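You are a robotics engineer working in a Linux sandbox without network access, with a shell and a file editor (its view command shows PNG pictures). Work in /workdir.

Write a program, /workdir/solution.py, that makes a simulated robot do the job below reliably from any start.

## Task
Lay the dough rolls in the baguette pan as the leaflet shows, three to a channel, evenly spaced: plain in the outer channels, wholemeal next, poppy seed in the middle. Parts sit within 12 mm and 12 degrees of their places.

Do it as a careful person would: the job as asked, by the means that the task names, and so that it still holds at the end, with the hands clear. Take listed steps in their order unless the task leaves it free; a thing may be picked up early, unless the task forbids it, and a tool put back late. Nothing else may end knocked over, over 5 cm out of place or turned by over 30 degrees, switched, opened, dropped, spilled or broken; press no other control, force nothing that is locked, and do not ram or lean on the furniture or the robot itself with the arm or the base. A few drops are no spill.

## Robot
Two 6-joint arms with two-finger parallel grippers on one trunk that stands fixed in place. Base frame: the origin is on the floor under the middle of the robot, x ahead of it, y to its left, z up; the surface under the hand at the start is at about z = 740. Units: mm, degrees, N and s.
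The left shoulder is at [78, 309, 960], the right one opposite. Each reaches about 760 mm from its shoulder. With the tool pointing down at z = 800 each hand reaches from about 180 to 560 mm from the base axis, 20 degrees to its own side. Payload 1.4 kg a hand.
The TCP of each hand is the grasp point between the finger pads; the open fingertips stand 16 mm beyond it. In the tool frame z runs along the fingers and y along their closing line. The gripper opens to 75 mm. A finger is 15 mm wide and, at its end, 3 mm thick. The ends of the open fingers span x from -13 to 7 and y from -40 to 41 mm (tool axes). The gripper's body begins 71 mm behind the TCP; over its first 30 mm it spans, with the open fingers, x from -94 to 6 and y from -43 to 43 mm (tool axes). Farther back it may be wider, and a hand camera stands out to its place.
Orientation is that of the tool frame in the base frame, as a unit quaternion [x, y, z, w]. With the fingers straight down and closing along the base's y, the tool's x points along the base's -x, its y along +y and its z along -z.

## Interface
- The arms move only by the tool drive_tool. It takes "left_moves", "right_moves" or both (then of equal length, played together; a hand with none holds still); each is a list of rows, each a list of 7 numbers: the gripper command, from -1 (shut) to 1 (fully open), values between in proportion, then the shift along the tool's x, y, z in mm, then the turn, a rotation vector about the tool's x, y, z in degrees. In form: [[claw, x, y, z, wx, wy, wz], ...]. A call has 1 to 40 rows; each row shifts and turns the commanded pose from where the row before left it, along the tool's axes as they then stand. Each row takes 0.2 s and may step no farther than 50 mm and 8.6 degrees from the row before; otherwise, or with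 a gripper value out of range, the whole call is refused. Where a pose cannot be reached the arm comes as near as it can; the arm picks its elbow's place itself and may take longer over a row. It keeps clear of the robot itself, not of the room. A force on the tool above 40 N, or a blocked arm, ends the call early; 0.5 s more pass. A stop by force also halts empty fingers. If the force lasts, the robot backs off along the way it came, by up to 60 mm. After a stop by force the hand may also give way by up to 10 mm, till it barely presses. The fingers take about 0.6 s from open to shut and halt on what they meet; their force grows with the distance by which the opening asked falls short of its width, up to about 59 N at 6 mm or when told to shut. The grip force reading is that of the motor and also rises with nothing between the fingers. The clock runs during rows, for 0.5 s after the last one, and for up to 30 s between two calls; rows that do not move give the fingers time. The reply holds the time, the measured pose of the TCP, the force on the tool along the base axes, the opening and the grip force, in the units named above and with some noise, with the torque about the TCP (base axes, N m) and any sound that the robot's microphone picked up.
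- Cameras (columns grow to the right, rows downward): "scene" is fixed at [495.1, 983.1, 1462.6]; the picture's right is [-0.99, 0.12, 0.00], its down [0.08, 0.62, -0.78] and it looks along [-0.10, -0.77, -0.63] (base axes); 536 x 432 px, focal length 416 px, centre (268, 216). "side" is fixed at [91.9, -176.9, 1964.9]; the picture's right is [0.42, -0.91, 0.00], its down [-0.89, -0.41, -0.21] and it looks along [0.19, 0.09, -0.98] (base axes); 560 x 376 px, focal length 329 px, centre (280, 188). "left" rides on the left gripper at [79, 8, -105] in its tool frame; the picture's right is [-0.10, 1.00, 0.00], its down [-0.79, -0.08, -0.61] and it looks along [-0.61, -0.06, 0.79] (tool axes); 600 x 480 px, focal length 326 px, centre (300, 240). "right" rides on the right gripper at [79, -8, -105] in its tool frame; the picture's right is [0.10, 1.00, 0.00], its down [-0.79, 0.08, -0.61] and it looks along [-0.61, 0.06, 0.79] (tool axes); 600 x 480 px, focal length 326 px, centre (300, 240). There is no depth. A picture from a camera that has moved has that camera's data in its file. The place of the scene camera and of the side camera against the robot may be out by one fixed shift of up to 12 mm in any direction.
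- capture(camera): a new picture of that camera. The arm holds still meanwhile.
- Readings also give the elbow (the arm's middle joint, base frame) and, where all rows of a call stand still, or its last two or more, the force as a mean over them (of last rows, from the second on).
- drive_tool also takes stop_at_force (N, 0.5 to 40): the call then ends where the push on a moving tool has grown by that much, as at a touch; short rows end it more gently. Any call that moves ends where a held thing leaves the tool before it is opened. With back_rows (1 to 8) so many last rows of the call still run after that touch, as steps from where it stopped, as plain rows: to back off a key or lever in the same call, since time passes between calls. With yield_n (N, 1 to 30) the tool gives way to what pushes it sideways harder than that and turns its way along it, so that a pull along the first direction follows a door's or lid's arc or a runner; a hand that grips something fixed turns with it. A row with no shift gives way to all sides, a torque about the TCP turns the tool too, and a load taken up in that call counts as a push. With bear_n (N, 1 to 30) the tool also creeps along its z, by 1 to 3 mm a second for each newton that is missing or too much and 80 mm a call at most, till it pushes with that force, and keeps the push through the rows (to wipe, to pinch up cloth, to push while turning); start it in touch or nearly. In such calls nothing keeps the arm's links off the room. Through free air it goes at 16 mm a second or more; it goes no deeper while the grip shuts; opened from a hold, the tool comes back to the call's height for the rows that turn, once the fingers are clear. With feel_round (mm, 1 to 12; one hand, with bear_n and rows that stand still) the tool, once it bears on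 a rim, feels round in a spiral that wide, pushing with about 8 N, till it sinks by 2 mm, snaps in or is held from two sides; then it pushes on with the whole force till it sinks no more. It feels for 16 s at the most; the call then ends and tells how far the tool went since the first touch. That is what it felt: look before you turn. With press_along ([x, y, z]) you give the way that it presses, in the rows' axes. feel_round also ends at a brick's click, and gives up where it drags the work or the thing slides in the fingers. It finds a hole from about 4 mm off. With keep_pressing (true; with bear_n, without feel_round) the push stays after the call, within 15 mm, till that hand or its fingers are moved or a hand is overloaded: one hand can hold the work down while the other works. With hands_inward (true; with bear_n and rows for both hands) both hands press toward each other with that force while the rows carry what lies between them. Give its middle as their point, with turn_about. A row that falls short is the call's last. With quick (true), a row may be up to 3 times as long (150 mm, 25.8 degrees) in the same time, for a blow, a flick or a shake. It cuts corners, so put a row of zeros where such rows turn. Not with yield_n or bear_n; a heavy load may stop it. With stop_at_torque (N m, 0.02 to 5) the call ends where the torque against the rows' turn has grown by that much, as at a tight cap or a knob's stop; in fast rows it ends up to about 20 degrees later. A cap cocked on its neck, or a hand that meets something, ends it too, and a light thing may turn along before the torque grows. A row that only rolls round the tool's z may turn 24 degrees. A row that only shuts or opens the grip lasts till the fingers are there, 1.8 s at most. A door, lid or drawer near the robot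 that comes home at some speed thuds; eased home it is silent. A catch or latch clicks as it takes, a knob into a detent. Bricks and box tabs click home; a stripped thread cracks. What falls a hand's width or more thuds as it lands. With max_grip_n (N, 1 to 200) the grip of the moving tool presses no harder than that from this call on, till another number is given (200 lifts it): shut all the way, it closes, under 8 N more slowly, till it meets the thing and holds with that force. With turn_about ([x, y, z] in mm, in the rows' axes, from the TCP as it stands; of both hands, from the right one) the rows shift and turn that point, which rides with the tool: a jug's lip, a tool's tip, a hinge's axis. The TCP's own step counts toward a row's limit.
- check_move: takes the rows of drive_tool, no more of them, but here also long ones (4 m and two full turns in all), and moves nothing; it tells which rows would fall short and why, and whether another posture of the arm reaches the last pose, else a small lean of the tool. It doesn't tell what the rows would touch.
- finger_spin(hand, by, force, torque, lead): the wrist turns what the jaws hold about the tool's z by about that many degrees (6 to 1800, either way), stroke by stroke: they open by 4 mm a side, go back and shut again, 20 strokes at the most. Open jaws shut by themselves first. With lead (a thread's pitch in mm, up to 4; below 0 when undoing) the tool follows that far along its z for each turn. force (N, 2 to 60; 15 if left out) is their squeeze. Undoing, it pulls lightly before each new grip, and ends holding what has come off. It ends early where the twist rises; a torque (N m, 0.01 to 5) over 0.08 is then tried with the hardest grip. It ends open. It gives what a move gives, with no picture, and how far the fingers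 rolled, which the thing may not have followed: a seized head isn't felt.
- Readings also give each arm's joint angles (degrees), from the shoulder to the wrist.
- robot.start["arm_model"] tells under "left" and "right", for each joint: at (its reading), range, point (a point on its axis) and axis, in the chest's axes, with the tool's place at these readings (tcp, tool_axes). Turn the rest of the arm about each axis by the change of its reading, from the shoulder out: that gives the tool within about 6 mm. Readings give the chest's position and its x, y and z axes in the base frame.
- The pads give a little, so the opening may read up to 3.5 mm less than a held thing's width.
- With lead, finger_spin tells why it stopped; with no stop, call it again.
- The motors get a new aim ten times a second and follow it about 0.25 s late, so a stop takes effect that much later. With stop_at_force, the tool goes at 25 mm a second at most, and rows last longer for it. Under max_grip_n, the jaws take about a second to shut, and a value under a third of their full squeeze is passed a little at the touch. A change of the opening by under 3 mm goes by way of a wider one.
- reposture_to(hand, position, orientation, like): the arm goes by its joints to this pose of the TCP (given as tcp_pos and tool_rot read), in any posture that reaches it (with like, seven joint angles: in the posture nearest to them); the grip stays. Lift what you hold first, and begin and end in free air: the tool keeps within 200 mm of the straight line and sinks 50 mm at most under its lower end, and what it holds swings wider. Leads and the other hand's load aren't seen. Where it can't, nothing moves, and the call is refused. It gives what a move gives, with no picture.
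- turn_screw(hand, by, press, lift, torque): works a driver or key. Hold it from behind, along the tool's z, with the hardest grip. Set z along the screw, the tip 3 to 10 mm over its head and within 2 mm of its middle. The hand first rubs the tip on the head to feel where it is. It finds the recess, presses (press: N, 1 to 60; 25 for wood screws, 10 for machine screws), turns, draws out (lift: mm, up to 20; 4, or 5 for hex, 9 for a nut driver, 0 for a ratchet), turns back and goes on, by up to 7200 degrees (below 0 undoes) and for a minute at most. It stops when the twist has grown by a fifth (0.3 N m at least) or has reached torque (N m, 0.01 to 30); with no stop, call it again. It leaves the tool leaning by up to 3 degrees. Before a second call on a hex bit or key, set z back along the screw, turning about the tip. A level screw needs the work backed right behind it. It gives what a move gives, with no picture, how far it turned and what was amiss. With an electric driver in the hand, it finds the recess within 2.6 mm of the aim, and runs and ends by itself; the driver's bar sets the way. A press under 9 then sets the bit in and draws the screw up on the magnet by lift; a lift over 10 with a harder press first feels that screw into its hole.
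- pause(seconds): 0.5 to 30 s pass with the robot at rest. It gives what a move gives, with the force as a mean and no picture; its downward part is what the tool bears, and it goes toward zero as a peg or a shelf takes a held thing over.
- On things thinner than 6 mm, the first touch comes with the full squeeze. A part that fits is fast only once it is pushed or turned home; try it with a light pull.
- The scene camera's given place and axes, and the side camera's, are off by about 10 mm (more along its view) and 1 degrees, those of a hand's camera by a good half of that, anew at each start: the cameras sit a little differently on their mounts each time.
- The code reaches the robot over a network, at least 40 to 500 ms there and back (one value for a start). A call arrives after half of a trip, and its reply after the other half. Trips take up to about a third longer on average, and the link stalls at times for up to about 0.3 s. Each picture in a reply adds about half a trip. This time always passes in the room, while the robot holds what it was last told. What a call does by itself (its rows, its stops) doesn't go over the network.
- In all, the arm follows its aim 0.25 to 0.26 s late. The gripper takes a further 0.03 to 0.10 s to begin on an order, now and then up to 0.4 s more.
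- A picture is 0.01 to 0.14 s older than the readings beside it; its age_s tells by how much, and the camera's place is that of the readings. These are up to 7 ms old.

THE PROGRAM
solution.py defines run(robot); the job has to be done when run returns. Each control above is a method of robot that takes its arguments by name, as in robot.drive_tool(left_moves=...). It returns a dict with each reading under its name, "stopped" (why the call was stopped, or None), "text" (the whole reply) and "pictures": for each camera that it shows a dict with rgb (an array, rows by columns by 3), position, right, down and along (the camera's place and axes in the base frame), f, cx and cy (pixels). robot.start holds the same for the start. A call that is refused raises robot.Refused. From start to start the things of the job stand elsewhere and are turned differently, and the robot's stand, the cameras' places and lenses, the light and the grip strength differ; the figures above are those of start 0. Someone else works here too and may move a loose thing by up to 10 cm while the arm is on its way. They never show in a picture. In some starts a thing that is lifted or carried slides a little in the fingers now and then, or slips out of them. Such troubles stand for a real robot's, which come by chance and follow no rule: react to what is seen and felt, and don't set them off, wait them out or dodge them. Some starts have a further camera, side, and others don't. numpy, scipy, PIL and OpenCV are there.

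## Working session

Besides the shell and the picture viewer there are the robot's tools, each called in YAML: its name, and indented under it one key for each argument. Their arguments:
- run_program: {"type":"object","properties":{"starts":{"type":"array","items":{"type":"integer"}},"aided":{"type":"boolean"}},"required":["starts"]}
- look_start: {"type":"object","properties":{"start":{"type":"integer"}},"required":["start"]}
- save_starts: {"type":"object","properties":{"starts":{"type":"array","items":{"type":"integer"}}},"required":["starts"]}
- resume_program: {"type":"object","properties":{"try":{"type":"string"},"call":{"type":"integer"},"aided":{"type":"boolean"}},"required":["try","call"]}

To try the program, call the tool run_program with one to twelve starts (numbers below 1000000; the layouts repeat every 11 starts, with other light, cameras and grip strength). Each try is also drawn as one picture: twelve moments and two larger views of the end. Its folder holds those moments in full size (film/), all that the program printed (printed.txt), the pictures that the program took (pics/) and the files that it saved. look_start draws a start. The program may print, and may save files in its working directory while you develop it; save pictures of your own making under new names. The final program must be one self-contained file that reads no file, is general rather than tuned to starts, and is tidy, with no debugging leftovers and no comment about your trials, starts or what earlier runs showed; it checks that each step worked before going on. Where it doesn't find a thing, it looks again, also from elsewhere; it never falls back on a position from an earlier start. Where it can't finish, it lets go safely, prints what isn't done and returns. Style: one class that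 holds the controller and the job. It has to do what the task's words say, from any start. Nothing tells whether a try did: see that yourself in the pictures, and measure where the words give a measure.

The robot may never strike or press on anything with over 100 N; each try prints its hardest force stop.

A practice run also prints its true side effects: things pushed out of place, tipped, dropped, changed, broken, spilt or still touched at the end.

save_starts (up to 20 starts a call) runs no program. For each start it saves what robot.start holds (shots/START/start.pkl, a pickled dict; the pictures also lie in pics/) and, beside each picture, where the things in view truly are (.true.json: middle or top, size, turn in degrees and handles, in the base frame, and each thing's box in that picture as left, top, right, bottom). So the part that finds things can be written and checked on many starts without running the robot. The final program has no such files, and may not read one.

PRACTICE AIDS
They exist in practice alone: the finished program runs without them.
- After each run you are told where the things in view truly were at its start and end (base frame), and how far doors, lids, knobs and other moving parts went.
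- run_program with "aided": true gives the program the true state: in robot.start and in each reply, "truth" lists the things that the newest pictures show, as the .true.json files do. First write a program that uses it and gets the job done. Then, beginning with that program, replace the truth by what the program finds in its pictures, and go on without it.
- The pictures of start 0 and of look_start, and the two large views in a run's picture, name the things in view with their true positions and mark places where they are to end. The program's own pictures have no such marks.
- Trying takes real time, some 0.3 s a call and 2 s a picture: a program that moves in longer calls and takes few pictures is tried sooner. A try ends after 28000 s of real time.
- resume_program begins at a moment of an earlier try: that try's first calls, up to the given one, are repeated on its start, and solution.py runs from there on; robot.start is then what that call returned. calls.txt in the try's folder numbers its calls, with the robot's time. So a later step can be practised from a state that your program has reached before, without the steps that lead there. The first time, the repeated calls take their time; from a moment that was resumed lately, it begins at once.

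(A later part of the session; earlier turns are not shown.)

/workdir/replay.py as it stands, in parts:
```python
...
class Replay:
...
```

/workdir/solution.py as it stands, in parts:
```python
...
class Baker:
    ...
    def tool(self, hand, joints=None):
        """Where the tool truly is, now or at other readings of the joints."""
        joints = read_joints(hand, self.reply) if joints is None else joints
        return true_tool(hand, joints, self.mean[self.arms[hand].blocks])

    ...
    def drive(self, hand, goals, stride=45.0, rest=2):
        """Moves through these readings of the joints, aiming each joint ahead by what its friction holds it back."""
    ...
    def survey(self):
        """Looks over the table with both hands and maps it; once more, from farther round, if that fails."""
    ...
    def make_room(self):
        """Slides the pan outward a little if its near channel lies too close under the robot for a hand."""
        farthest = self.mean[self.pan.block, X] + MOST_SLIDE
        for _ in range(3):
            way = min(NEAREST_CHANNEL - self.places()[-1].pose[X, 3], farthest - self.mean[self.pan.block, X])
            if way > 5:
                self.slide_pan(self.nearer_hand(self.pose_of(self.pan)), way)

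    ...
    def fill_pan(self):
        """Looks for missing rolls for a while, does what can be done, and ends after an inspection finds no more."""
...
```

```bash
cd /workdir && cat > jd.py <<'EOF'
"""jd.py RUN c0 c1: joint goals, aims and readings of drive calls"""
from replay import *
import numpy as np
np.set_printoptions(precision=1,suppress=True,linewidth=200)
run='runs/'+sys.argv[1]; c0,c1=map(int,sys.argv[2:4]); G={}; exec(compile(open(run+'/solution.py').read(),'sol','exec'),G); drive=G['Baker'].drive; D=np.pi/180
def spy(B,hand,goals,*a,**k):
    r=drive(B,hand,goals,*a,**k); c=len(B.robot.log)-1
    if c>=c0:
        now=G['read_joints'](hand,B.reply); print(c,'goal',goals[-1]/D,'now-goal',(now-goals[-1])/D,'aim-now',(B.arms[hand].aim-now)/D,'play',G['joint_play'](now)[1:3]/D,'miss',(B.tool(hand)-B.tool(hand,goals[-1]))[:3,3],'F',B.reply[hand+'_force'])
    return r
G['Baker'].drive=spy; G['Baker'].run=lambda B:(B.survey() and (B.make_room(),B.fill_pan()))
try: G['run'](Replay(run,c1))
except Done: pass
EOF
(python3 jd.py 029_start29 383 391 > o1.txt & python3 jd.py 029_start32 349 357 > o2.txt; wait); cat o1.txt o2.txt
```

```text
383 goal [ 27.   61.1  61.4  16.9  13.  107.8] now-goal [-0.4 -0.1  1.  -1.  -0.2 -0.1] aim-now [ 0.2  1.9 -2.   0.1  0.8  1. ] play [1.8 1. ] miss [ 1.  -4.3 -2.9] F [-6.6, -4.7, 0.0]
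385 goal [ 26.   72.7  45.8  21.   12.8 107.3] now-goal [ 0.1  0.2  0.4 -0.1  0.1 -0.3] aim-now [-0.3  1.6 -1.4  1.   0.8 -0.5] play [1.8 1. ] miss [-2.3 -0.5 -5.3] F [-8.5, -5.5, 0.6]
387 goal [ 25.2  81.1  32.9  25.4  12.3 106.7] now-goal [-0.   0.6 -1.2 -0.1  0.1 -0.1] aim-now [-0.2  1.  -0.3  1.2 -0.7 -0.6] play [1.9 1. ] miss [2.8 0.5 1. ] F [-4.2, -2.2, 2.0]
388 goal [ 25.   86.6  23.1  29.6  12.1 106.5] now-goal [ 0.2 -1.7  3.  -2.6  0.2  0.1] aim-now [-0.4  3.6 -4.   3.8 -0.8 -0.7] play [1.9 1. ] miss [1.8 2.5 5.6] F [-7.5, -3.1, 2.4]
389 goal [ 25.   86.6  23.1  29.6  12.1 106.5] now-goal [ 0.1  0.5 -1.2 -0.8 -0.2 -0. ] aim-now [-0.3  1.4  0.2  1.8 -0.6 -0.6] play [1.9 1. ] miss [3.8 3.4 4.7] F [-5.3, -2.5, 2.1]
390 goal [ 25.   86.6  23.1  29.6  12.1 106.5] now-goal [-0.  -0.5  0.5 -1.6 -0.  -0. ] aim-now [-0.2 -1.2  0.5  2.5  0.6 -0.6] play [1.9 1. ] miss [4.4 1.7 6.6] F [7.1, 4.7, -1.6]
391 goal [ 26.7  60.4  62.5  15.2  13.2 107.9] now-goal [-0.1  1.1 -1.8  0.8 -0.6 -0.2] aim-now [ 0.3 -3.   2.8 -1.8  1.1  0.9] play [1.8 1. ] miss [ 2.4  1.9 -1.9] F [8.3, 2.3, -0.9]
349 goal [ 17.1  60.9  64.3  15.5  17.6 106.9] now-goal [ 0.2  0.1 -0.7  0.8 -0.2 -0.1] aim-now [ 0.   1.7 -0.3  0.1  0.8  0.9] play [1.8 1. ] miss [-0.2  3.1  1.7] F [-7.0, -1.6, 0.4]
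351 goal [ 15.9  72.2  49.2  19.3  16.8 105.8] now-goal [ 0.  -0.1 -0.2  0.4 -0.2 -0.5] aim-now [-0.3  1.8 -0.8  0.5 -0.3 -0.3] play [1.8 1. ] miss [-0.8  1.2  0.7] F [-9.2, -2.0, 2.2]
353 goal [ 15.2  80.4  36.1  24.   16.6 105.3] now-goal [-0.   0.2 -0.9  0.5 -0.  -0.2] aim-now [-0.2  1.5  0.1  0.5 -0.2 -0.1] play [1.9 1. ] miss [1.4 0.  2.5] F [-5.7, -1.0, 1.5]
354 goal [ 15.   85.   28.1  27.3  16.5 105.1] now-goal [ 0.   2.7 -6.3  3.1 -0.4  0. ] aim-now [-0.2 -1.2  5.3 -2.1 -0.1 -0.2] play [1.9 1. ] miss [4.1 2.4 4.9] F [1.2, 0.4, 3.7]
355 goal [ 15.   85.   28.1  27.3  16.5 105.1] now-goal [ 0.   1.1 -2.9  0.9 -0.3  0. ] aim-now [-0.3 -2.3  3.9 -1.9  0.8 -0.2] play [1.9 1. ] miss [4.  2.1 5.6] F [4.3, 1.6, -0.2]
356 goal [ 15.   85.   28.1  27.3  16.5 105.1] now-goal [ 0.   0.7 -2.2  0.6 -0.3  0. ] aim-now [-0.3 -3.   3.2 -1.5  1.1 -0.2] play [1.9 1. ] miss [3.7 2.  6.1] F [6.1, 3.0, -3.2]
357 goal [ 15.2  82.3  35.3  22.9  16.6 105.2] now-goal [ 0.  -0.8 -0.1 -1.8 -0.4  0.4] aim-now [ 0.2 -1.   1.1  0.8  0.9  0.3] play [1.9 1. ] miss [ 7.9  3.4 15.8] F [6.2, 1.4, -1.0]
```

```bash
cd /workdir && cat build.sh && wc -l src/* && cat src/c5.py src/c6.py
```

```text
#!/bin/bash
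cd /workdir/src; cat $(for f in $(cat order); do echo $f.py; done) > ../final.py; cd ..
if [ "$1" = final ]; then cp final.py solution.py; else cat final.py src/dev.py $1 > solution.py; fi
python3 -c "import ast;ast.parse(open('solution.py').read())"
   149 src/c1.py
   338 src/c2.py
   115 src/c3.py
    94 src/c4.py
   189 src/c5.py
   255 src/c6.py
   111 src/dev.py
    85 src/edge.py
   203 src/find.py
   127 src/geo.py
    11 src/log.py
     1 src/order
   111 src/plan.py
   106 src/shapes.py
    76 src/vis.py
  1971 total

    # ---- Planning.

    def places(self):
        """The places in the pan, in the leaflet's order: channel by channel, from the far side."""
        pan = self.pose_of(self.pan)
        return [SimpleNamespace(number=number, channel=channel, along=along, kind=RECIPE[channel],
                                pose=pan @ shift((2 - channel) * CHANNEL, along, PAN_FLOOR + ROLL_FLAT) @ spin(Z, np.pi / 2))
                for number, (channel, along) in enumerate(product(range(len(RECIPE)), PLACES_ALONG))]

    def sits_in(self, roll, place, lenient):
        along, across, up, yaw, pitch, _ = values_of(np.linalg.inv(place.pose) @ self.level_pose(roll))
        slack = 1.4 if lenient or roll.tries >= 3 else 1.05
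        return (roll.kind == place.kind and np.linalg.norm([along, across, up]) < 8 * slack
                and np.hypot(wrapped(yaw, np.pi), pitch) < 8 * slack * DEG
                and chance_near(roll.belief, 0, 12.5 * DEG) > 0.5)

    def still_to_do(self, lenient=False):
        """The rolls that are not in a place, and the places without their roll."""
        rolls, places = self.lying(), []
        for place in self.places():
            there = [roll for roll in rolls if self.sits_in(roll, place, lenient)][:1]
            rolls = without(rolls, there)
            places += [] if there else [place]
        return rolls, places

    def grips_on(self, hand, roll, heights, depth):
        """The ways to take hold of a roll that the arm can reach: tool poses in the roll's level frame, with costs."""
        along, pitch, lean, flip = grid(np.r_[span(48, 9), -55, 55, -61, 61], span(64, 17) * DEG, span(56, 29) * DEG,
                                        [0, np.pi]).T
        level, gaps = self.level_pose(roll), 2 * ROLL_WIDE * girth(along)
        poses = shift(along) @ spin(X, lean) @ pointing_down(flip, 0, pitch) @ shift(z=depth - FINGERTIP)
        tips = carry(level @ poses, fingertips(gaps - PAD_GIVE))
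        lack = np.maximum(height_at(heights, tips) + 0.5 - tips[..., Z], 0).max(1)
        shallower = lack / np.maximum(-(level @ poses)[:, Z, Z], 0.1)
        poses = poses @ shift(z=-shallower)
        joints = self.joints_for(hand, level @ poses)
        costs = (slant_cost(level @ poses) + strain_cost(joints) + (along / 24) ** 2 + (shallower / 2.5) ** 2
                 + self.rng.uniform(0, 1.5 * roll.tries + 0.01, len(along)))
        keep = np.isfinite(costs) & (shallower < depth + 2)
        return SimpleNamespace(poses=poses[keep], costs=costs[keep], gaps=gaps[keep], depths=depth - shallower[keep])

    def way_in(self, hand, poses, gap, heights):
        """The cost of coming down along the fingers to each pose; infinite where there is no room."""
        joints, points = self.joints_for(hand, poses[:, None] @ shift(z=[0, -12, -30, -HOVER])), gripper_points(gap)
        reachable, joints = joint_margin(joints).min(1) > DEG, np.nan_to_num(joints)
        clear = reachable & (self.room(hand, joints, points, heights).min(1) > -0.5)
        costs = 8 * ramp(guard_room(hand, joints, points).min(1), 10, 0) ** 2 + stretch_cost(joints).mean(1)
        return np.where(clear, costs, np.inf)

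    def best_release(self, hand, holds, gap, targets, costs, heights):
        """The cheapest way to let go of a roll, held in one of these ways, at one of these targets."""
        hold, target = np.nonzero(np.isfinite(costs))
        poses = targets[target] @ holds[hold]
        costs = costs[hold, target] + slant_cost(poses)
        order = np.argsort(costs)[:6000]
        costs[order] += strain_cost(self.joints_for(hand, poses[order]))
        order = order[np.argsort(costs[order])]
        best, tips = None, gripper_points(gap)[:TIP_POINTS]
        for chunk in np.array_split(order, np.arange(50, 900, 50))[:-1]:
            chunk = chunk[costs[chunk] < (best.cost if best else np.inf)]
            if not len(chunk):
                break
            drops = np.maximum(-room_above(heights, poses[chunk], tips), 0)
            ways = self.way_in(hand, shift(z=drops + 1 + OPENING / 2) @ poses[chunk], gap + OPENING, heights)
            totals = np.where(drops < 11, costs[chunk] + ways + (drops / 4) ** 2 + drops / 4, np.inf)
            i = totals.argmin()
            if totals[i] < (best.cost if best else np.inf):
                best = SimpleNamespace(cost=totals[i], hold=hold[chunk[i]], target=target[chunk[i]],
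                                       pose=shift(z=drops[i]) @ poses[chunk[i]])
        return best

    def targets_for(self, hand, roll, place, holds):
        """Poses for a roll in a place, or on this hand's board if there is none, and their costs for each hold."""
        if place:
            flip, tilt = grid([0, np.pi], np.array([0, 3, -3, 6, -6]) * DEG).T
            targets = place.pose @ spin(Z, flip) @ spin(X, tilt)
            facing = -(targets @ holds[:, None])[..., Y, X] * (np.sign(place.along) or SIDES[hand])
            return targets, (tilt / DEG / 1.3) ** 2 + 2 * (facing < 0)
        board = self.pose_of(self.boards[list(SIDES).index(hand)])
        x, yaw = grid(span(BOARD_HALF[X] - 45, 27), np.arange(12) * np.pi / 6).T
        spots = board @ shift(x, 0, BOARD_TOP + ROLL_HIGH - 1.5) @ spin(Z, yaw)
        free = np.min([roll_gap(spots, self.pose_of(other)) for other in self.lying(but=roll)] + [x * 0 + 70], axis=0)
        fits = (free > 16) & (np.abs(x) + ROLL_HALF * np.abs(np.cos(yaw)) < BOARD_HALF[X] - 30)
        costs = np.where(fits, ((70 - free) / 20) ** 2 + ((spots[:, X, 3] - 400) / 70) ** 2 + np.sin(yaw) ** 2, np.inf)
        best, tilts = np.argsort(costs)[:14], TILTS[::2]
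        targets = (spots[best, None] @ spin(X, tilts)).reshape(-1, 4, 4)
        costs = costs[best, None] + righting_cost(roll.belief, tilts - TILTS[roll.belief.argmax()])
        return targets, np.tile(costs.ravel(), (len(holds), 1))

    def plan(self, roll, place=None, tow=None):
        """The cheapest way to take a roll to a place, to tow it by a given shift, or else to take it to the board."""
        hand = self.nearer_hand(self.pose_of(roll), *([place.pose] if place else []))
        heights, level, tilt = self.obstacles(but=roll), self.level_pose(roll), self.mean[roll.block, TILT]
        grips = self.grips_on(hand, roll, heights, SHALLOW if place and roll.tries < 4 else DEEP)
        holds = spin(X, -tilt) @ grips.poses
        if place:
            firm = (grips.depths > SHALLOW - 0.5) & (np.abs(grips.poses[:, X, 3]) < 45)
            outlook = np.where(firm & (np.abs(holds[:, Z, Y]) < 0.62), slant_cost(holds), np.inf)
        elif tow is None:
            turns = span(96, 25) * DEG
            outlook = slant_cost(spin(X, turns)[:, None] @ grips.poses) + righting_cost(roll.belief, turns)[:, None]
            outlook = np.where(np.abs(grips.poses[:, X, 3]) < 50, outlook.min(0), np.inf)
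        else:
            outlook = np.zeros(len(holds))
        order, best = np.argsort(grips.costs + outlook)[:1500], None
        for chunk in np.array_split(order, np.arange(40, len(order), 40)):
            chunk = chunk[grips.costs[chunk] + outlook[chunk] < (best.cost - 1 if best else np.inf)]
            if not len(chunk):
                break
            for spare, extra in ((19, 0), (11, 2)):
                gap, poses = np.median(grips.gaps[chunk]) + spare, grips.poses[chunk]
                # A leaning hand comes with its lower finger close to the roll, so that it stays off the ground.
                lean = (level @ poses)[:, Z, Y]
                offsets = np.sign(lean) * ramp(np.abs(lean), 0.25, 0.5) * ((gap - grips.gaps[chunk]) / 2 - 3)
                entries = level @ poses @ shift(y=offsets, z=-4 * np.abs(lean))
                # In a channel the open fingers come to stand on its flanks, and slide down these as they close.
                slides = np.clip(-room_above(heights, entries, gripper_points(gap)[:TIP_POINTS]), 0, 8 * self.in_pan(roll))
                ways = self.way_in(hand, shift(z=slides) @ entries, gap, heights) + slides / 3
                clear = np.isfinite(ways)
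                if not clear.any():
                    continue
                targets, costs = (self.targets_for(hand, roll, place, holds[chunk[clear]]) if tow is None
                                  else ((tow @ self.pose_of(roll))[None], 0))
                costs = costs + (grips.costs[chunk] + ways + extra)[clear, None]
                release = self.best_release(hand, holds[chunk[clear]], 34, targets, costs, heights)
                if release and (not best or release.cost < best.cost):
                    best = SimpleNamespace(hand=hand, roll=roll, place=place, tow=tow, cost=release.cost, gap=gap,
                                           grip=poses[clear][release.hold], offset=offsets[clear][release.hold],
                                           depth=grips.depths[chunk[clear]][release.hold], slide=slides[clear][release.hold])
                if clear.all():
                    break
        return best

    def plan_tow(self, roll):
        """A plan to draw a roll nearer, if it lies far out and the way is free."""
        pose = self.pose_of(roll)
        way = (SHOULDER * [1, SIDES[self.nearer_hand(pose)], 1] - pose[:3, 3])[:2]
        tow = shift(*TOW * way / np.linalg.norm(way), BOARD_TOP)
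        free = all(roll_gap(tow @ pose, self.pose_of(other)) > 12 for other in self.lying(but=roll))
        return self.plan(roll, tow=tow) if free and np.linalg.norm(way) > HANDY_REACH else None

    def tilt_known(self, roll):
        """Whether a roll's tilt is sure enough; less will do for one that is in hand or has been handled often."""
        sure = np.interp(roll.tries, [3, MOST_TRIES - 2], [0.92, 0.4]) - 0.12 * bool(without([roll], self.lying()))
        return chance_near(roll.belief, TILTS[roll.belief.argmax()], 9 * DEG) > sure

    def ready(self, roll):
        """Whether a roll is known to lie near enough to upright to go straight into the pan."""
        return self.tilt_known(roll) and abs(self.mean[roll.block, TILT]) < 20 * DEG

    def pairings(self, rolls, places):
        """Which roll goes to which place: each hand on its own side, awkward rolls last, far ones first."""
        costs = np.full((len(rolls), len(places)), 1e6)
        for i, roll in enumerate(rolls):
            start = self.pose_of(roll)
            shoulder = SHOULDER * [1, SIDES[self.nearer_hand(start)], 1]
            haste = start[X, 3] / 500 - 3 * (not self.ready(roll) or start[X, 3] > 690) - roll.tries / 2
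            for j, place in enumerate(places):
                stretch = max(np.linalg.norm((place.pose[:3, 3] - shoulder)[:2]) - 500, 0)
                if roll.kind == place.kind:
                    costs[i, j] = (((place.pose - start)[Y, 3] / 100) ** 2 + (stretch / 60) ** 2
                                   + (haste + 40) * place.channel - 50 * (roll_gap(start, place.pose) < -10))
        pairs = [(rolls[i], places[j]) for i, j in zip(*linear_sum_assignment(costs)) if costs[i, j] < 1e6]
        return sorted(pairs, key=lambda pair: pair[1].number)

    def step_for(self, roll, place):
        """The next step in getting a roll to a place: a plan, a roll to study, or None."""
        for other in self.lying(but=roll):
            if roll_gap(place.pose, self.pose_of(other)) < 0 or lies_on(self.pose_of(other), self.pose_of(roll)):
                return self.plan(other) if other.tries < MOST_TRIES else None
        handy = not self.in_pan(roll) and self.mean[roll.block, X] < HANDY_REACH and self.rest_of(roll)[2]
        if not self.tilt_known(roll) and roll.looks < (MOST_LOOKS if handy else 1):
            return SimpleNamespace(roll=roll, hand=None)
        plans = [self.plan(roll, place)] if self.ready(roll) else [None]
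        if (not plans[0] or plans[0].cost > 22) and not (self.ready(roll) and roll.restings >= 2):
            plans.append(self.plan(roll) or self.plan_tow(roll))
            if plans[1] and self.ready(roll) and roll.tries:
                plans[1].cost += 25
        return min(filter(None, plans), key=lambda plan: plan.cost, default=None)

    def next_step(self):
        """The next thing to do for the rolls that are known, or None."""
        for roll in self.rolls:
            if roll.doubted and roll.looks < MOST_LOOKS:
                return SimpleNamespace(roll=roll, hand=None)
        rolls, places = self.still_to_do()
        pairs = self.pairings([roll for roll in rolls if roll.tries < MOST_TRIES], places)
        return next(filter(None, (self.step_for(*pair) for pair in pairs)), None)

    # ---- Handling rolls.

    def holds(self, hand):
        return 16 < self.reply[hand + "_finger_gap"] < 42

    def carry_out(self, plan):
        hand = plan.hand
        plan.roll.tries += 1
        plan.roll.restings += not plan.place and self.ready(plan.roll) and not self.in_pan(plan.roll)
        if not self.grasp(plan):
            return
        if plan.tow is not None:
            self.line(hand, plan.tow @ self.tool(hand), 10)
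            self.let_go(hand)
            return
        self.back_off(hand)
        if self.check_hold(hand):
            self.put(hand, plan.place)

    def grasp(self, plan):
        """Takes hold of a roll; False, with the hand open and clear, if that did not work."""
        hand, roll, arm = plan.hand, plan.roll, self.arms[plan.hand]
        arm.gap = plan.gap

        def beside(back):
            return shift(z=plan.slide) @ self.level_pose(roll) @ plan.grip @ shift(y=plan.offset, z=-back)

        if not self.travel(hand, self.joints_for(hand, beside(HOVER))):
            return self.withdraw(hand)
        self.look(hand)
        if without([roll], self.rolls):
            return False
        arrived = self.line(hand, beside(32))
        self.look(hand)
        if without([roll], self.rolls) or not arrived or not self.ease_to(hand, beside(0)):
            return self.withdraw(hand)
        if plan.slide:
            self.line(hand, shift(z=-plan.slide - 5) @ beside(0), 3)
        arm.gap = 0.0
        if abs(plan.offset) > 1 and not plan.slide:
            self.line(hand, shift(z=-1.5) @ self.level_pose(roll) @ plan.grip, 3)
        self.set_gap(hand, 0.0)
        if not self.holds(hand):
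            self.set_gap(hand, plan.gap)
            return self.withdraw(hand, roll)
        x, _, z, yaw, pitch, tilt = values_of(np.linalg.inv(self.tool(hand)) @ self.pose_of(roll))
        self.set_block(roll.block, [x, 0, z, np.round(yaw / np.pi) * np.pi, pitch, tilt],
                       spreads([2, 0.5, 2], [2, 4, 0.01]))
        arm.held, arm.first_gap, arm.taken_at = roll, self.reply[hand + "_finger_gap"], self.tool(hand)
        return True

    def withdraw(self, hand, touched=None):
        self.back_off(hand)
        if touched:
            self.loosen(touched, spreads([3, 3, 1], [3, 1, 0]))
        self.look(hand)
        return False

    def loosen(self, thing, spread):
        index = np.arange(6) + 6 * thing.block
        self.cov[index, index] += spread ** 2

    def check_hold(self, hand):
        """Measures how the roll lies in the fingers; False if it has slipped out."""
        arm = self.arms[hand]
        roll = arm.held
        if self.holds(hand):
            self.loosen(roll, spreads([5, 0.2, 2], [0.5, 6, 0]))
            self.look(hand)
            self.feel_tilt(hand)
            return True
        arm.held = None
        roll.looks = 0
        self.lose(roll, self.tool(hand)[:3, 3], False)
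        self.set_gap(hand, 75.0)
        self.look(hand, search=True)
        return False

    def feel_tilt(self, hand):
        """Doubts the held roll's tilt if the fingers have closed farther than they should on it."""
        arm, gap = self.arms[hand], self.reply[hand + "_finger_gap"]
        roll, hold = arm.held, np.linalg.inv(self.pose_of(arm.held))
        square = abs(hold[X, 3]) < 16 and abs(hold[Z, Y]) < 0.13
        if square and arm.first_gap < UPRIGHT_GAP and self.tilt_known(roll):
            roll.belief = roll.belief - 12 * (np.abs(wrapped(TILTS - TILTS[roll.belief.argmax()], np.pi)) < 9 * DEG)
            roll.belief = np.maximum(roll.belief, roll.belief.max() - 3)
        elif gap < max(arm.first_gap - 1.2, UPRIGHT_GAP * square) and self.tilt_known(roll):
            roll.belief = tilt_prior(TILTS[roll.belief.argmax()], 9 * DEG, 0.02)

    def release_plan(self, hand, place):
        """Where to let go of the held roll: in its place, else on the board, else where it was taken from."""
        arm = self.arms[hand]
        holds = np.linalg.inv(self.pose_of(arm.held))[None]
        for goal in (place, None) if place and self.tilt_known(arm.held) else (None,):
            targets, costs = self.targets_for(hand, arm.held, goal and self.places()[goal.number], holds)
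            release = self.best_release(hand, holds, self.reply[hand + "_finger_gap"], targets, costs, self.obstacles())
            if release:
                release.place = goal
                return release
        return SimpleNamespace(pose=shift(z=4) @ arm.taken_at, place=None)

    def put(self, hand, place):
        """Lays the held roll down, after a last look from just above at how it lies in the fingers."""
        release = self.release_plan(hand, place)
        for last_chance in (False, False, False, False, True):
            if self.holds(hand) and self.miss(hand, release.pose @ shift(z=-40)) > 45:
                self.travel(hand, self.joints_for(hand, release.pose @ shift(z=-HOVER)))
            arrived = self.holds(hand) and self.line(hand, release.pose @ shift(z=-40))
            if not self.check_hold(hand):
                return
            anew = self.release_plan(hand, release.place)
            steady = arrived and np.abs(step_between(release.pose, anew.pose)).max() < 12
            if steady or last_chance:
                gap = self.reply[hand + "_finger_gap"]
                down = self.ease_to(hand, (anew if steady else release).pose)
                if down and steady and anew.place:
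                    self.seat(hand, anew.pose)
                if down or last_chance or self.reply[hand + "_finger_gap"] < gap - 3:
                    break
                self.suspect(release.pose[:3, 3])
                anew = self.release_plan(hand, None)
            release = anew
            self.back_off(hand)
        self.let_go(hand)

    def seat(self, hand, pose):
        """Rocks the held roll sideways under a light push, so that it sinks to the middle of its channel.

        Let go against one flank, it would roll down that and end up tilted."""
        x, y, _ = self.pose_of(self.pan)[:3, :1] * [0, 3.5, -3.5, 2.5, -2.5, 0]
        self.drive(hand, self.joints_for(hand, shift(x, y, -7) @ pose), 4)
        self.line(hand, shift(z=0.7) @ self.tool(hand))

    def let_go(self, hand):
        """Opens the fingers a little, draws back and looks at how the roll has come to lie."""
        arm = self.arms[hand]
        roll = arm.held
        if not self.holds(hand):
            self.back_off(hand)
            self.check_hold(hand)
            return
        values = values_of(self.tool(hand) @ self.pose_of(roll))
        arm.gap = self.reply[hand + "_finger_gap"] + OPENING
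        self.line(hand, shift(z=3) @ self.tool(hand))
        arm.held, roll.looks = None, 0
        roll.belief = settled(roll.belief, values[TILT] - TILTS[roll.belief.argmax()])
        self.mean[roll.block] = values
        z, pitch, _ = self.rest_of(roll)
        self.set_block(roll.block, [*values[:2], z, values[YAW], pitch, TILTS[roll.belief.argmax()]],
                       spreads([3, 3, 1], [3, 1.5, 0.01]))
        self.back_off(hand)
        self.look(hand)

    # ---- The job.

    def make_room(self):
        """Slides the pan outward a little if its near channel lies too close under the robot for a hand."""
        farthest = self.mean[self.pan.block, X] + MOST_SLIDE
        for _ in range(3):
            way = min(NEAREST_CHANNEL - self.places()[-1].pose[X, 3], farthest - self.mean[self.pan.block, X])
            if way > 5:
                self.slide_pan(self.nearer_hand(self.pose_of(self.pan)), way)

    def slide_pan(self, hand, way):
        """Sets the shut fingers into a channel, pushes the pan along by its flank and measures where it has got to."""
        def fingers_at(across, height=20):
            return (self.pose_of(self.pan) @ shift(CHANNEL + across, 0, height + FINGERTIP)
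                    @ pointing_down(-SIDES[hand] * np.pi / 2))

        self.arms[hand].gap = 0.0
        if not self.travel(hand, self.joints_for(hand, fingers_at(8) @ shift(z=-HOVER))):
            return
        self.look(hand)
        if self.ease_to(hand, fingers_at(8)):
            moved, beyond = 0.0, 15.0
            while moved < way - 3 and beyond < 90 and abs(self.reply[hand + "_force"][X]) < 25:
                beyond += max(way - moved, 8) * 0.8
                if not self.drive(hand, [self.joints_for(hand, fingers_at(23 + beyond, 12))], 4):
                    break
                tip = (np.linalg.inv(self.pose_of(self.pan)) @ self.tool(hand) @ shift(z=FINGERTIP))[:3, 3]
                moved = tip[X] - CHANNEL - FLANK_FOOT - tip[Z]
            self.mean[self.pan.block, X] += np.clip(moved, 0, way + 10)
            self.drive(hand, [self.joints_for(hand, fingers_at(12, 26))], 8)
            self.loosen(self.pan, spreads([7, 3, 0], [1, 0, 0]))
        self.back_off(hand)
        for name, (*posture, gap) in product(SIDES, STATIONS[1:3]):
            self.arms[name].gap = gap
            self.travel(name, inverse(name, station(name, *posture)))
            self.look(name)

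    def inspect(self):
        """Looks at every place in the pan once more."""
        points = np.array([place.pose[:3, 3] for place in self.places()])
        left = np.ones(len(points))
        for _ in range(7):
            if left.max() < 0.5:
                break
            self.look_from_best(lambda view, eyes: self.sight_quality(view, eyes, points, 65) @ left)
            left *= 1 - self.sight_quality(self.last_view, self.last_view.eye, points, 55)

    def fill_pan(self):
        """Looks for missing rolls for a while, does what can be done, and ends after an inspection finds no more."""
        inspected, searches, patience = False, 0, 8
        for _ in range(MOST_STEPS):
            step = None if patience and not self.all_known() else self.next_step()
            if step and step.hand:
                unseen, inspected = self.unseen.sum(), False
                self.carry_out(step)
                patience = 4 * (self.unseen.sum() > unseen)
            elif step:
                self.study(step.roll)
            elif patience and not self.all_known():
                patience -= 1
                self.seek_rolls()
            elif searches < MOST_SEARCHES and not self.all_known():
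                for roll in self.lost if searches % 8 == 0 else []:
                    self.suspect(roll.last_at)
                searches += 1
                self.seek_rolls()
            elif not inspected:
                self.inspect()
                inspected = True
            else:
                break

    def clear_away(self, hand):
        """Lays down a roll that is still in the fingers and takes the hand clear."""
        if self.arms[hand].held:
            self.put(hand, None)
        self.park(hand)

    def run(self):
        troubles = (self.robot.Refused, ArithmeticError, ValueError)
        try:
            if self.survey():
                self.make_room()
                self.fill_pan()
        except troubles as trouble:
            print("Stopped early:", trouble)
        for hand in sorted(SIDES, key=lambda name: not self.arms[name].held):
            with suppress(*troubles):
                self.clear_away(hand)
        places = self.still_to_do(lenient=True)[1] if self.pan else None
        if places is None:
            print("Not done: the pan was not found.")
        elif places:
            print("Not done: no roll lies right in", ", ".join(
                f"channel {place.channel + 1} at {place.along:.0f} mm" for place in places))
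        else:
            print("All rolls lie in their places.")


def run(robot):
    Baker(robot).run()
```

```bash
cd /workdir && cat exp14.py && cat src/plan.py src/c3.py
```

```text
VAR = {}; OUT = []
VARIANTS = [dict(n='V1', depth=0.0, press=0, wig=0, force=12, first=5), dict(n='V2', depth=0.0, press=3, wig=0.7, force=12, first=5),
            dict(n='V3', depth=0.0, press=7, wig=1, force=26, first=5), dict(n='V4', depth=-1.4, press=5, wig=1, force=12, first=5)]
def _note(B, hand, tag):
    t = _true_roll(B, B.tool(hand)[:3, 3]); pan = [p for p in B.robot.start['truth'] if 'pan' in p['name']][0]['centre']; tool = B.tool(hand)
    VAR[tag] = dict(T=t['tilt'], x=(t['centre'][0] - pan[0] + 39) % 78 - 39, z=t['centre'][2] - 761, tx=(tool[X, 3] - pan[0] + 39) % 78 - 39, tz=tool[Z, 3], lean=np.arcsin(tool[Z, Y]) / DEG, pitch=np.arcsin(tool[Z, X]) / DEG, gap=B.reply[hand + '_finger_gap'], F=B.reply[hand + '_force'])
def _seat(B, hand, pose):
    _note(B, hand, 'down')
    if VAR['press']:
        x, y, _ = B.pose_of(B.pan)[:3, :1] * np.array([0, 3.5, -3.5, 2.5, -2.5, 0]) * VAR['wig']
        B.drive(hand, B.joints_for(hand, shift(x, y, -VAR['press']) @ pose), 4.01)
    _note(B, hand, 'pressed')
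    if VAR['first']:
        B.set_gap(hand, B.reply[hand + '_finger_gap'] + VAR['first'])
    _note(B, hand, 'opened')
_let_go = Baker.let_go
def _let(B, hand):
    global OPENING
    OPENING = 9.0 - VAR['first'] * ('opened' in VAR); _let_go(B, hand); OPENING = 9.0
    t = min((t for t in B.robot.truth if 'roll' in t['name']), key=lambda t: np.linalg.norm(np.array(t['centre']) - B.tool(hand)[:3, 3] + [0, 0, 90]))
    VAR['end'] = t['tilt']
Baker.seat = _seat; Baker.let_go = _let
def _fill(B):
    global SHALLOW, GRIP_FORCE
    k = int(B.robot.start['left_tcp_pos'][0] * 10)
    for i in range(24):
        for r in B.rolls:
            if B.in_pan(r) or B.mean[r.block, X] > 670 or not B.ready(r): r.tries = 99; r.looks = 99
        VAR.clear(); VAR.update(VARIANTS[(i + k) % len(VARIANTS)]); SHALLOW, GRIP_FORCE = VAR['depth'], float(VAR['force'])
        step = B.next_step()
        if not step: break
        if step.hand and step.place:
            B.carry_out(step); OUT.append(dict(VAR, place=step.place.number, s=step.grip[X, 3], lost=bool(without([step.roll], B.rolls)))); _pickle.dump(OUT, open('exp.pkl', 'wb'))
        else: step.roll.tries = step.roll.looks = 99
Baker.fill_pan = _fill


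# ---- Shapes and costs for planning.

HOVER, GRIP_FORCE, OPENING = 75.0, 12.0, 9.0
# How far the fingertips go below a roll's axis. Only the shallow grip lets it touch down in a channel before they do.
SHALLOW, DEEP = 2.5, 6.5
HANDY_REACH, TOW, NEAREST_CHANNEL, MOST_SLIDE = 640.0, 80.0, 200.0, 26.0
UPRIGHT_GAP, PAD_GIVE, TIP_POINTS = 31.8, 2.5, 24
PARK = np.array([55, -10, 95, 80, 0, 0]) * DEG
# Where a hand first looks from: swing, reach and height of the wrist's line, outward tilt, tool roll, finger gap.
STATIONS = [(20, 330, 1020, 8, 100, 75), (5, 310, 1030, 8, 0, 8), (-22, 400, 1000, 12, -105, 75),
            (0, 370, 1020, 12, -85, 40), (25, 400, 1000, 12, -60, 75), (15, 500, 980, 15, 10, 8)]


def station(hand, swing, reach, height, tilt, roll):
    side = SIDES[hand]
    return (shift(SHOULDER[X], side * SHOULDER[Y], height) @ spin(Z, side * swing * DEG) @ shift(reach)
            @ spin(Y, np.pi - tilt * DEG) @ spin(Z, side * roll * DEG) @ shift(TOOL[X]))


def postures(rng, count=24000):
    """Random postures with the hand camera above the table."""
    joints = rng.uniform([-65, -30, 36, 110, -45, -105], [65, 85, 140, 200, 45, 105], (count, 6)) * DEG
    joints[:, 3] -= joints[:, 1] + joints[:, 2]
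    height = forward("left", joints)[:, Z, 3]
    return joints[(joint_margin(joints) > 4 * DEG) & (height > 795) & (height < 1050)]


def gripper_points(gap):
    """Points all over the hand, from the fingertips back: x, y, z and the room that each one needs."""
    points = []
    for z in (16, 12, 8, 3, -2, -8, -14, -20, -28, -36, -44, -52):
        front, back, thick = (np.interp(-z, -FINGER[:, 0], column) for column in FINGER.T[1:])
        for share in np.linspace(0, 1, 3 if z > -20 else 5):
            outer = thick + share * min(0, 2 - thick / 2)
            points += [[front + share * (back - front), side * (gap / 2 + out), z]
                       for side in (1, -1) for out in ([outer, 0] if z > 10 else [outer])]
    wrist = carry(spin(Z, np.arange(8) * np.pi / 4), grid([42], [0], [-140, -200, -260])).reshape(-1, 3) - [TOOL[X], 0, 0]
    points = np.r_[points, gripper_body(gap), wrist, grid([66, 92], span(20, 3), [-120, -91])]
    return np.c_[points, np.interp(-points[:, Z], [-16, -8, 10, 57], [0, 0.5, 2.5, 4])]


def fingertips(gaps):
    """The points of the fingers' ends for each of these gaps."""
    shut, apart = (gripper_points(gap)[:TIP_POINTS, :3] for gap in (0, 1))
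    return shut + gaps[:, None, None] * (apart - shut)


def off_platform(points):
    return np.maximum(PLATFORM[0] - points, points - PLATFORM[1]).max(-1)


def guard_room(hand, joints, points):
    """How much nearer to its own body the robot would let the hand come, at these readings."""
    return off_platform(carry(forward(hand, joints), points[points[:, 3] >= 0, :3])).min(-1) - GUARD_MARGIN


def room_above(heights, poses, points):
    """How much room the points, at each pose, have beyond what they need."""
    places = carry(poses, points[:, :3])
    return np.minimum(places[..., Z] - height_at(heights, places) - points[:, 3], off_platform(places) - 3).min(-1)


def slant_cost(poses):
    """The cost of a tool that leans across the roll or is pitched along it."""
    lean, pitch = (np.arcsin(np.clip(poses[..., Z, axis], -1, 1)) / DEG for axis in (Y, X))
    return np.where(poses[..., Z, Z] < -0.45, (lean / 16) ** 2 + (pitch / 22) ** 2, np.inf)


def stretch_cost(joints):
    """The cost of an arm so straight that it wavers."""
    return 30 * ramp(joints[..., ELBOW], STEADY_ELBOW + DEG, JOINT_LOW[ELBOW])


def strain_cost(joints):
    margin = joint_margin(joints) / DEG
    return np.where(margin > 2.0, 6 / np.maximum(margin, 1) + stretch_cost(joints), np.inf)


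def chances(belief):
    weights = np.exp(belief - belief.max())
    return weights / weights.sum()


def chance_near(belief, tilt, within):
    return chances(belief)[np.abs(wrapped(TILTS - tilt)) <= within].sum()


def righting_cost(belief, turns):
    """How much work a roll will still be after it is laid down turned by these angles about its axis."""
    tilts = np.abs(wrapped(np.add.outer(turns, TILTS))) / DEG
    return (12 * ramp(tilts, 6, 24) + tilts / 4) @ chances(belief)


def settled(belief, turn):
    """The belief about a roll's tilt after it has been turned by an angle and let go."""
    tilts = wrapped(TILTS + turn)
    rights_itself = chances(belief) * (1 - ramp(np.abs(tilts), 12 * DEG, 30 * DEG))
    spread = np.exp(-0.5 * (wrapped(TILTS[:, None] - tilts) / (18 * DEG)) ** 2) * ANY_TILT.clip(0.2, 2)[:, None]
    upright = np.exp(tilt_prior(0, DEG, 0.02))
    after = rights_itself.sum() * upright + (spread / spread.sum(0)) @ (chances(belief) - rights_itself)
    # The flat side is easily taken for one on the opposite side, so a roll that has been turned gets a second look.
    return np.log(after + 0.2 * (abs(wrapped(turn)) > 22 * DEG) * np.roll(after, len(TILTS) // 2) + 2e-5)


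def telling_sides(belief):
    """How much a roll's likely tilts differ in outline when it is seen from each of TILTS, counted from above."""
    reach = (cross_sections(np.zeros(1), TILTS)[:, 0] @ [np.cos(TILTS), np.sin(TILTS)]).max(1).T
    doubt = (reach - (reach @ chances(belief))[:, None]) ** 2 @ chances(belief)
    return np.sqrt(doubt + np.roll(doubt, len(TILTS) // 2))

    # ---- Moving.

    def send(self, hand, rows):
        """Plays rows; False if they were cut short."""
        for first in range(0, len(rows), 40):
            self.reply = self.robot.drive_tool(**{hand + "_moves": rows[first:first + 40]}, max_grip_n=GRIP_FORCE)
            halted = SIDES if self.reply["stopped"] else [hand] * ("out of reach" in self.reply["text"])
            for name in halted:
                self.stay(name)
            if halted:
                return False
        return True

    def stay(self, hand):
        """Makes the arm's present pose its aim, which is not known after rows that were cut short."""
        self.arms[hand].aim = read_joints(hand, self.reply)
        position, orientation, like = (list(self.reply[f"{hand}_{name}"])
                                       for name in ("tcp_pos", "tool_rot", "joint angles"))
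        with suppress(self.robot.Refused):
            self.reply = self.robot.reposture_to(hand=hand, position=position, orientation=orientation, like=like)

    def drive(self, hand, goals, stride=45.0, rest=2):
        """Moves through these readings of the joints, aiming each joint ahead by what its friction holds it back."""
        arm, now = self.arms[hand], read_joints(hand, self.reply)
        path, lead = [arm.aim], arm.aim - now
        for goal in goals:
            way, play = goal - now, joint_play(goal)
            goes_on = (lead * np.sign(way) > 0.6 * play) & (np.abs(lead) < 1.5 * play) & (np.abs(way).max() < 15 * DEG)
            stays = (np.abs(way) < 0.06 * DEG) & (np.abs(lead) < 1.5 * play)
            lead = np.where(goes_on | stays, lead, play * np.sign(way) * (0.8 + 0.2 * ramp(np.abs(way), 0, DEG)))
            path.append(goal + lead)
            now = goal
        claw, arm.aim = arm.gap / 37.5 - 1, path[-1]
        rest += 6 * (np.array(path)[:, ELBOW].min() < STEADY_ELBOW)
        return self.send(hand, rows_along(hand, path, claw, stride) + [[claw, 0, 0, 0, 0, 0, 0]] * rest)

    def set_gap(self, hand, gap):
        self.arms[hand].gap = gap
        self.send(hand, [[gap / 37.5 - 1, 0, 0, 0, 0, 0, 0]] * 2)
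        return self.reply[hand + "_finger_gap"]

    def line(self, hand, pose, stride=20.0):
        """Moves the tool straight to a pose."""
        start = self.tool(hand)
        count = int(np.linalg.norm(pose[:3, 3] - start[:3, 3]) / 20) + 1
        goals = self.joints_for(hand, np.array([blend(start, pose, (i + 1) / count) for i in range(count)]))
        return joint_margin(goals).min() > 0 and self.drive(hand, goals, stride)

    def miss(self, hand, pose):
        return np.linalg.norm(self.tool(hand)[:3, 3] - pose[:3, 3])

    def ease_to(self, hand, pose):
        """Comes down to a pose along the fingers, making up for the arm's lag; whether it got there."""
        if not (self.line(hand, pose @ shift(z=-9), 14) and self.line(hand, pose, 8)):
            return False
        for _ in range(2):
            if 2 < self.miss(hand, pose) < 10 and not self.line(hand, pose, 8):
                break
        return self.miss(hand, pose) < 7.5

    def back_off(self, hand):
        """Draws the hand back along its fingers, or straight up where that is out of reach."""
        tool = self.tool(hand)
        for pose in (tool @ shift(z=-HOVER), shift(z=HOVER) @ tool, tool @ shift(z=-HOVER / 2)):
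            if joint_margin(self.joints_for(hand, pose)) > 0:
                return self.line(hand, pose)
        return False

    def obstacles(self, but=None):
        return cv2.dilate(self.heights(self.lying(but)), np.ones((3, 3)))

    def room(self, hand, joints, points, heights):
        """The room that the hand has at these readings, both truly and as the robot's own guard sees it."""
        return np.minimum(room_above(heights, self.tool(hand, joints), points), guard_room(hand, joints, points))

    def hand_points(self, hand):
        arm = self.arms[hand]
        points = gripper_points(max(arm.gap, self.reply[hand + "_finger_gap"]))
        if arm.held:
            skin = carry(self.pose_of(arm.held), roll_skin(span(78, 9))[:, ::8].reshape(-1, 3))
            points = np.r_[points, np.c_[skin, np.full(len(skin), -0.1)]]
        return points

    def travel(self, hand, goal):
        """Goes to a posture by the lowest way that is clear of everything, with the other arm parked."""
        for other in without(SIDES, [hand]):
            self.park(other)
        return self.swing_to(hand, goal)

    def park(self, hand):
        goal = PARK * [SIDES[hand], 1, 1, 1, 1, 1]
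        if np.abs(read_joints(hand, self.reply) - goal).max() > 8 * DEG:
            self.swing_to(hand, goal)

    def swing_to(self, hand, goal):
        now, stride = read_joints(hand, self.reply), 35 if self.arms[hand].held else 48
        if joint_margin(goal) < 0:
            return False
        if self.pan is None:
            return self.drive(hand, [goal], stride)
        heights = cv2.dilate(self.heights(self.lying()), np.ones((9, 9)))
        points, best = self.hand_points(hand), (-np.inf, None)
        wanted = min(18, self.room(hand, np.array([now, goal]), points, heights).min() - 1)
        middle = inverse(hand, station(hand, 10, 330, 1010, 8, 0))
        ways = [[]] + [[end + share * (middle - end) * [0, 1, 1, 1, 1, 0] for end in (now, goal)]
                       for share in (0.2, 0.4, 0.7, 1.0)]
        for way in ways + [[middle], [ways[-1][0], middle, ways[-1][1]]]:
            path = [now, *way, goal]
            joints = np.concatenate([np.linspace(a, b, 14) for a, b in zip(path, path[1:])])
            room = self.room(hand, joints, points, heights).min()
            best = max(best, (room, path[1:]), key=lambda option: option[0])
            if room >= wanted:
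                break
        return self.drive(hand, best[1], stride, rest=3)
```

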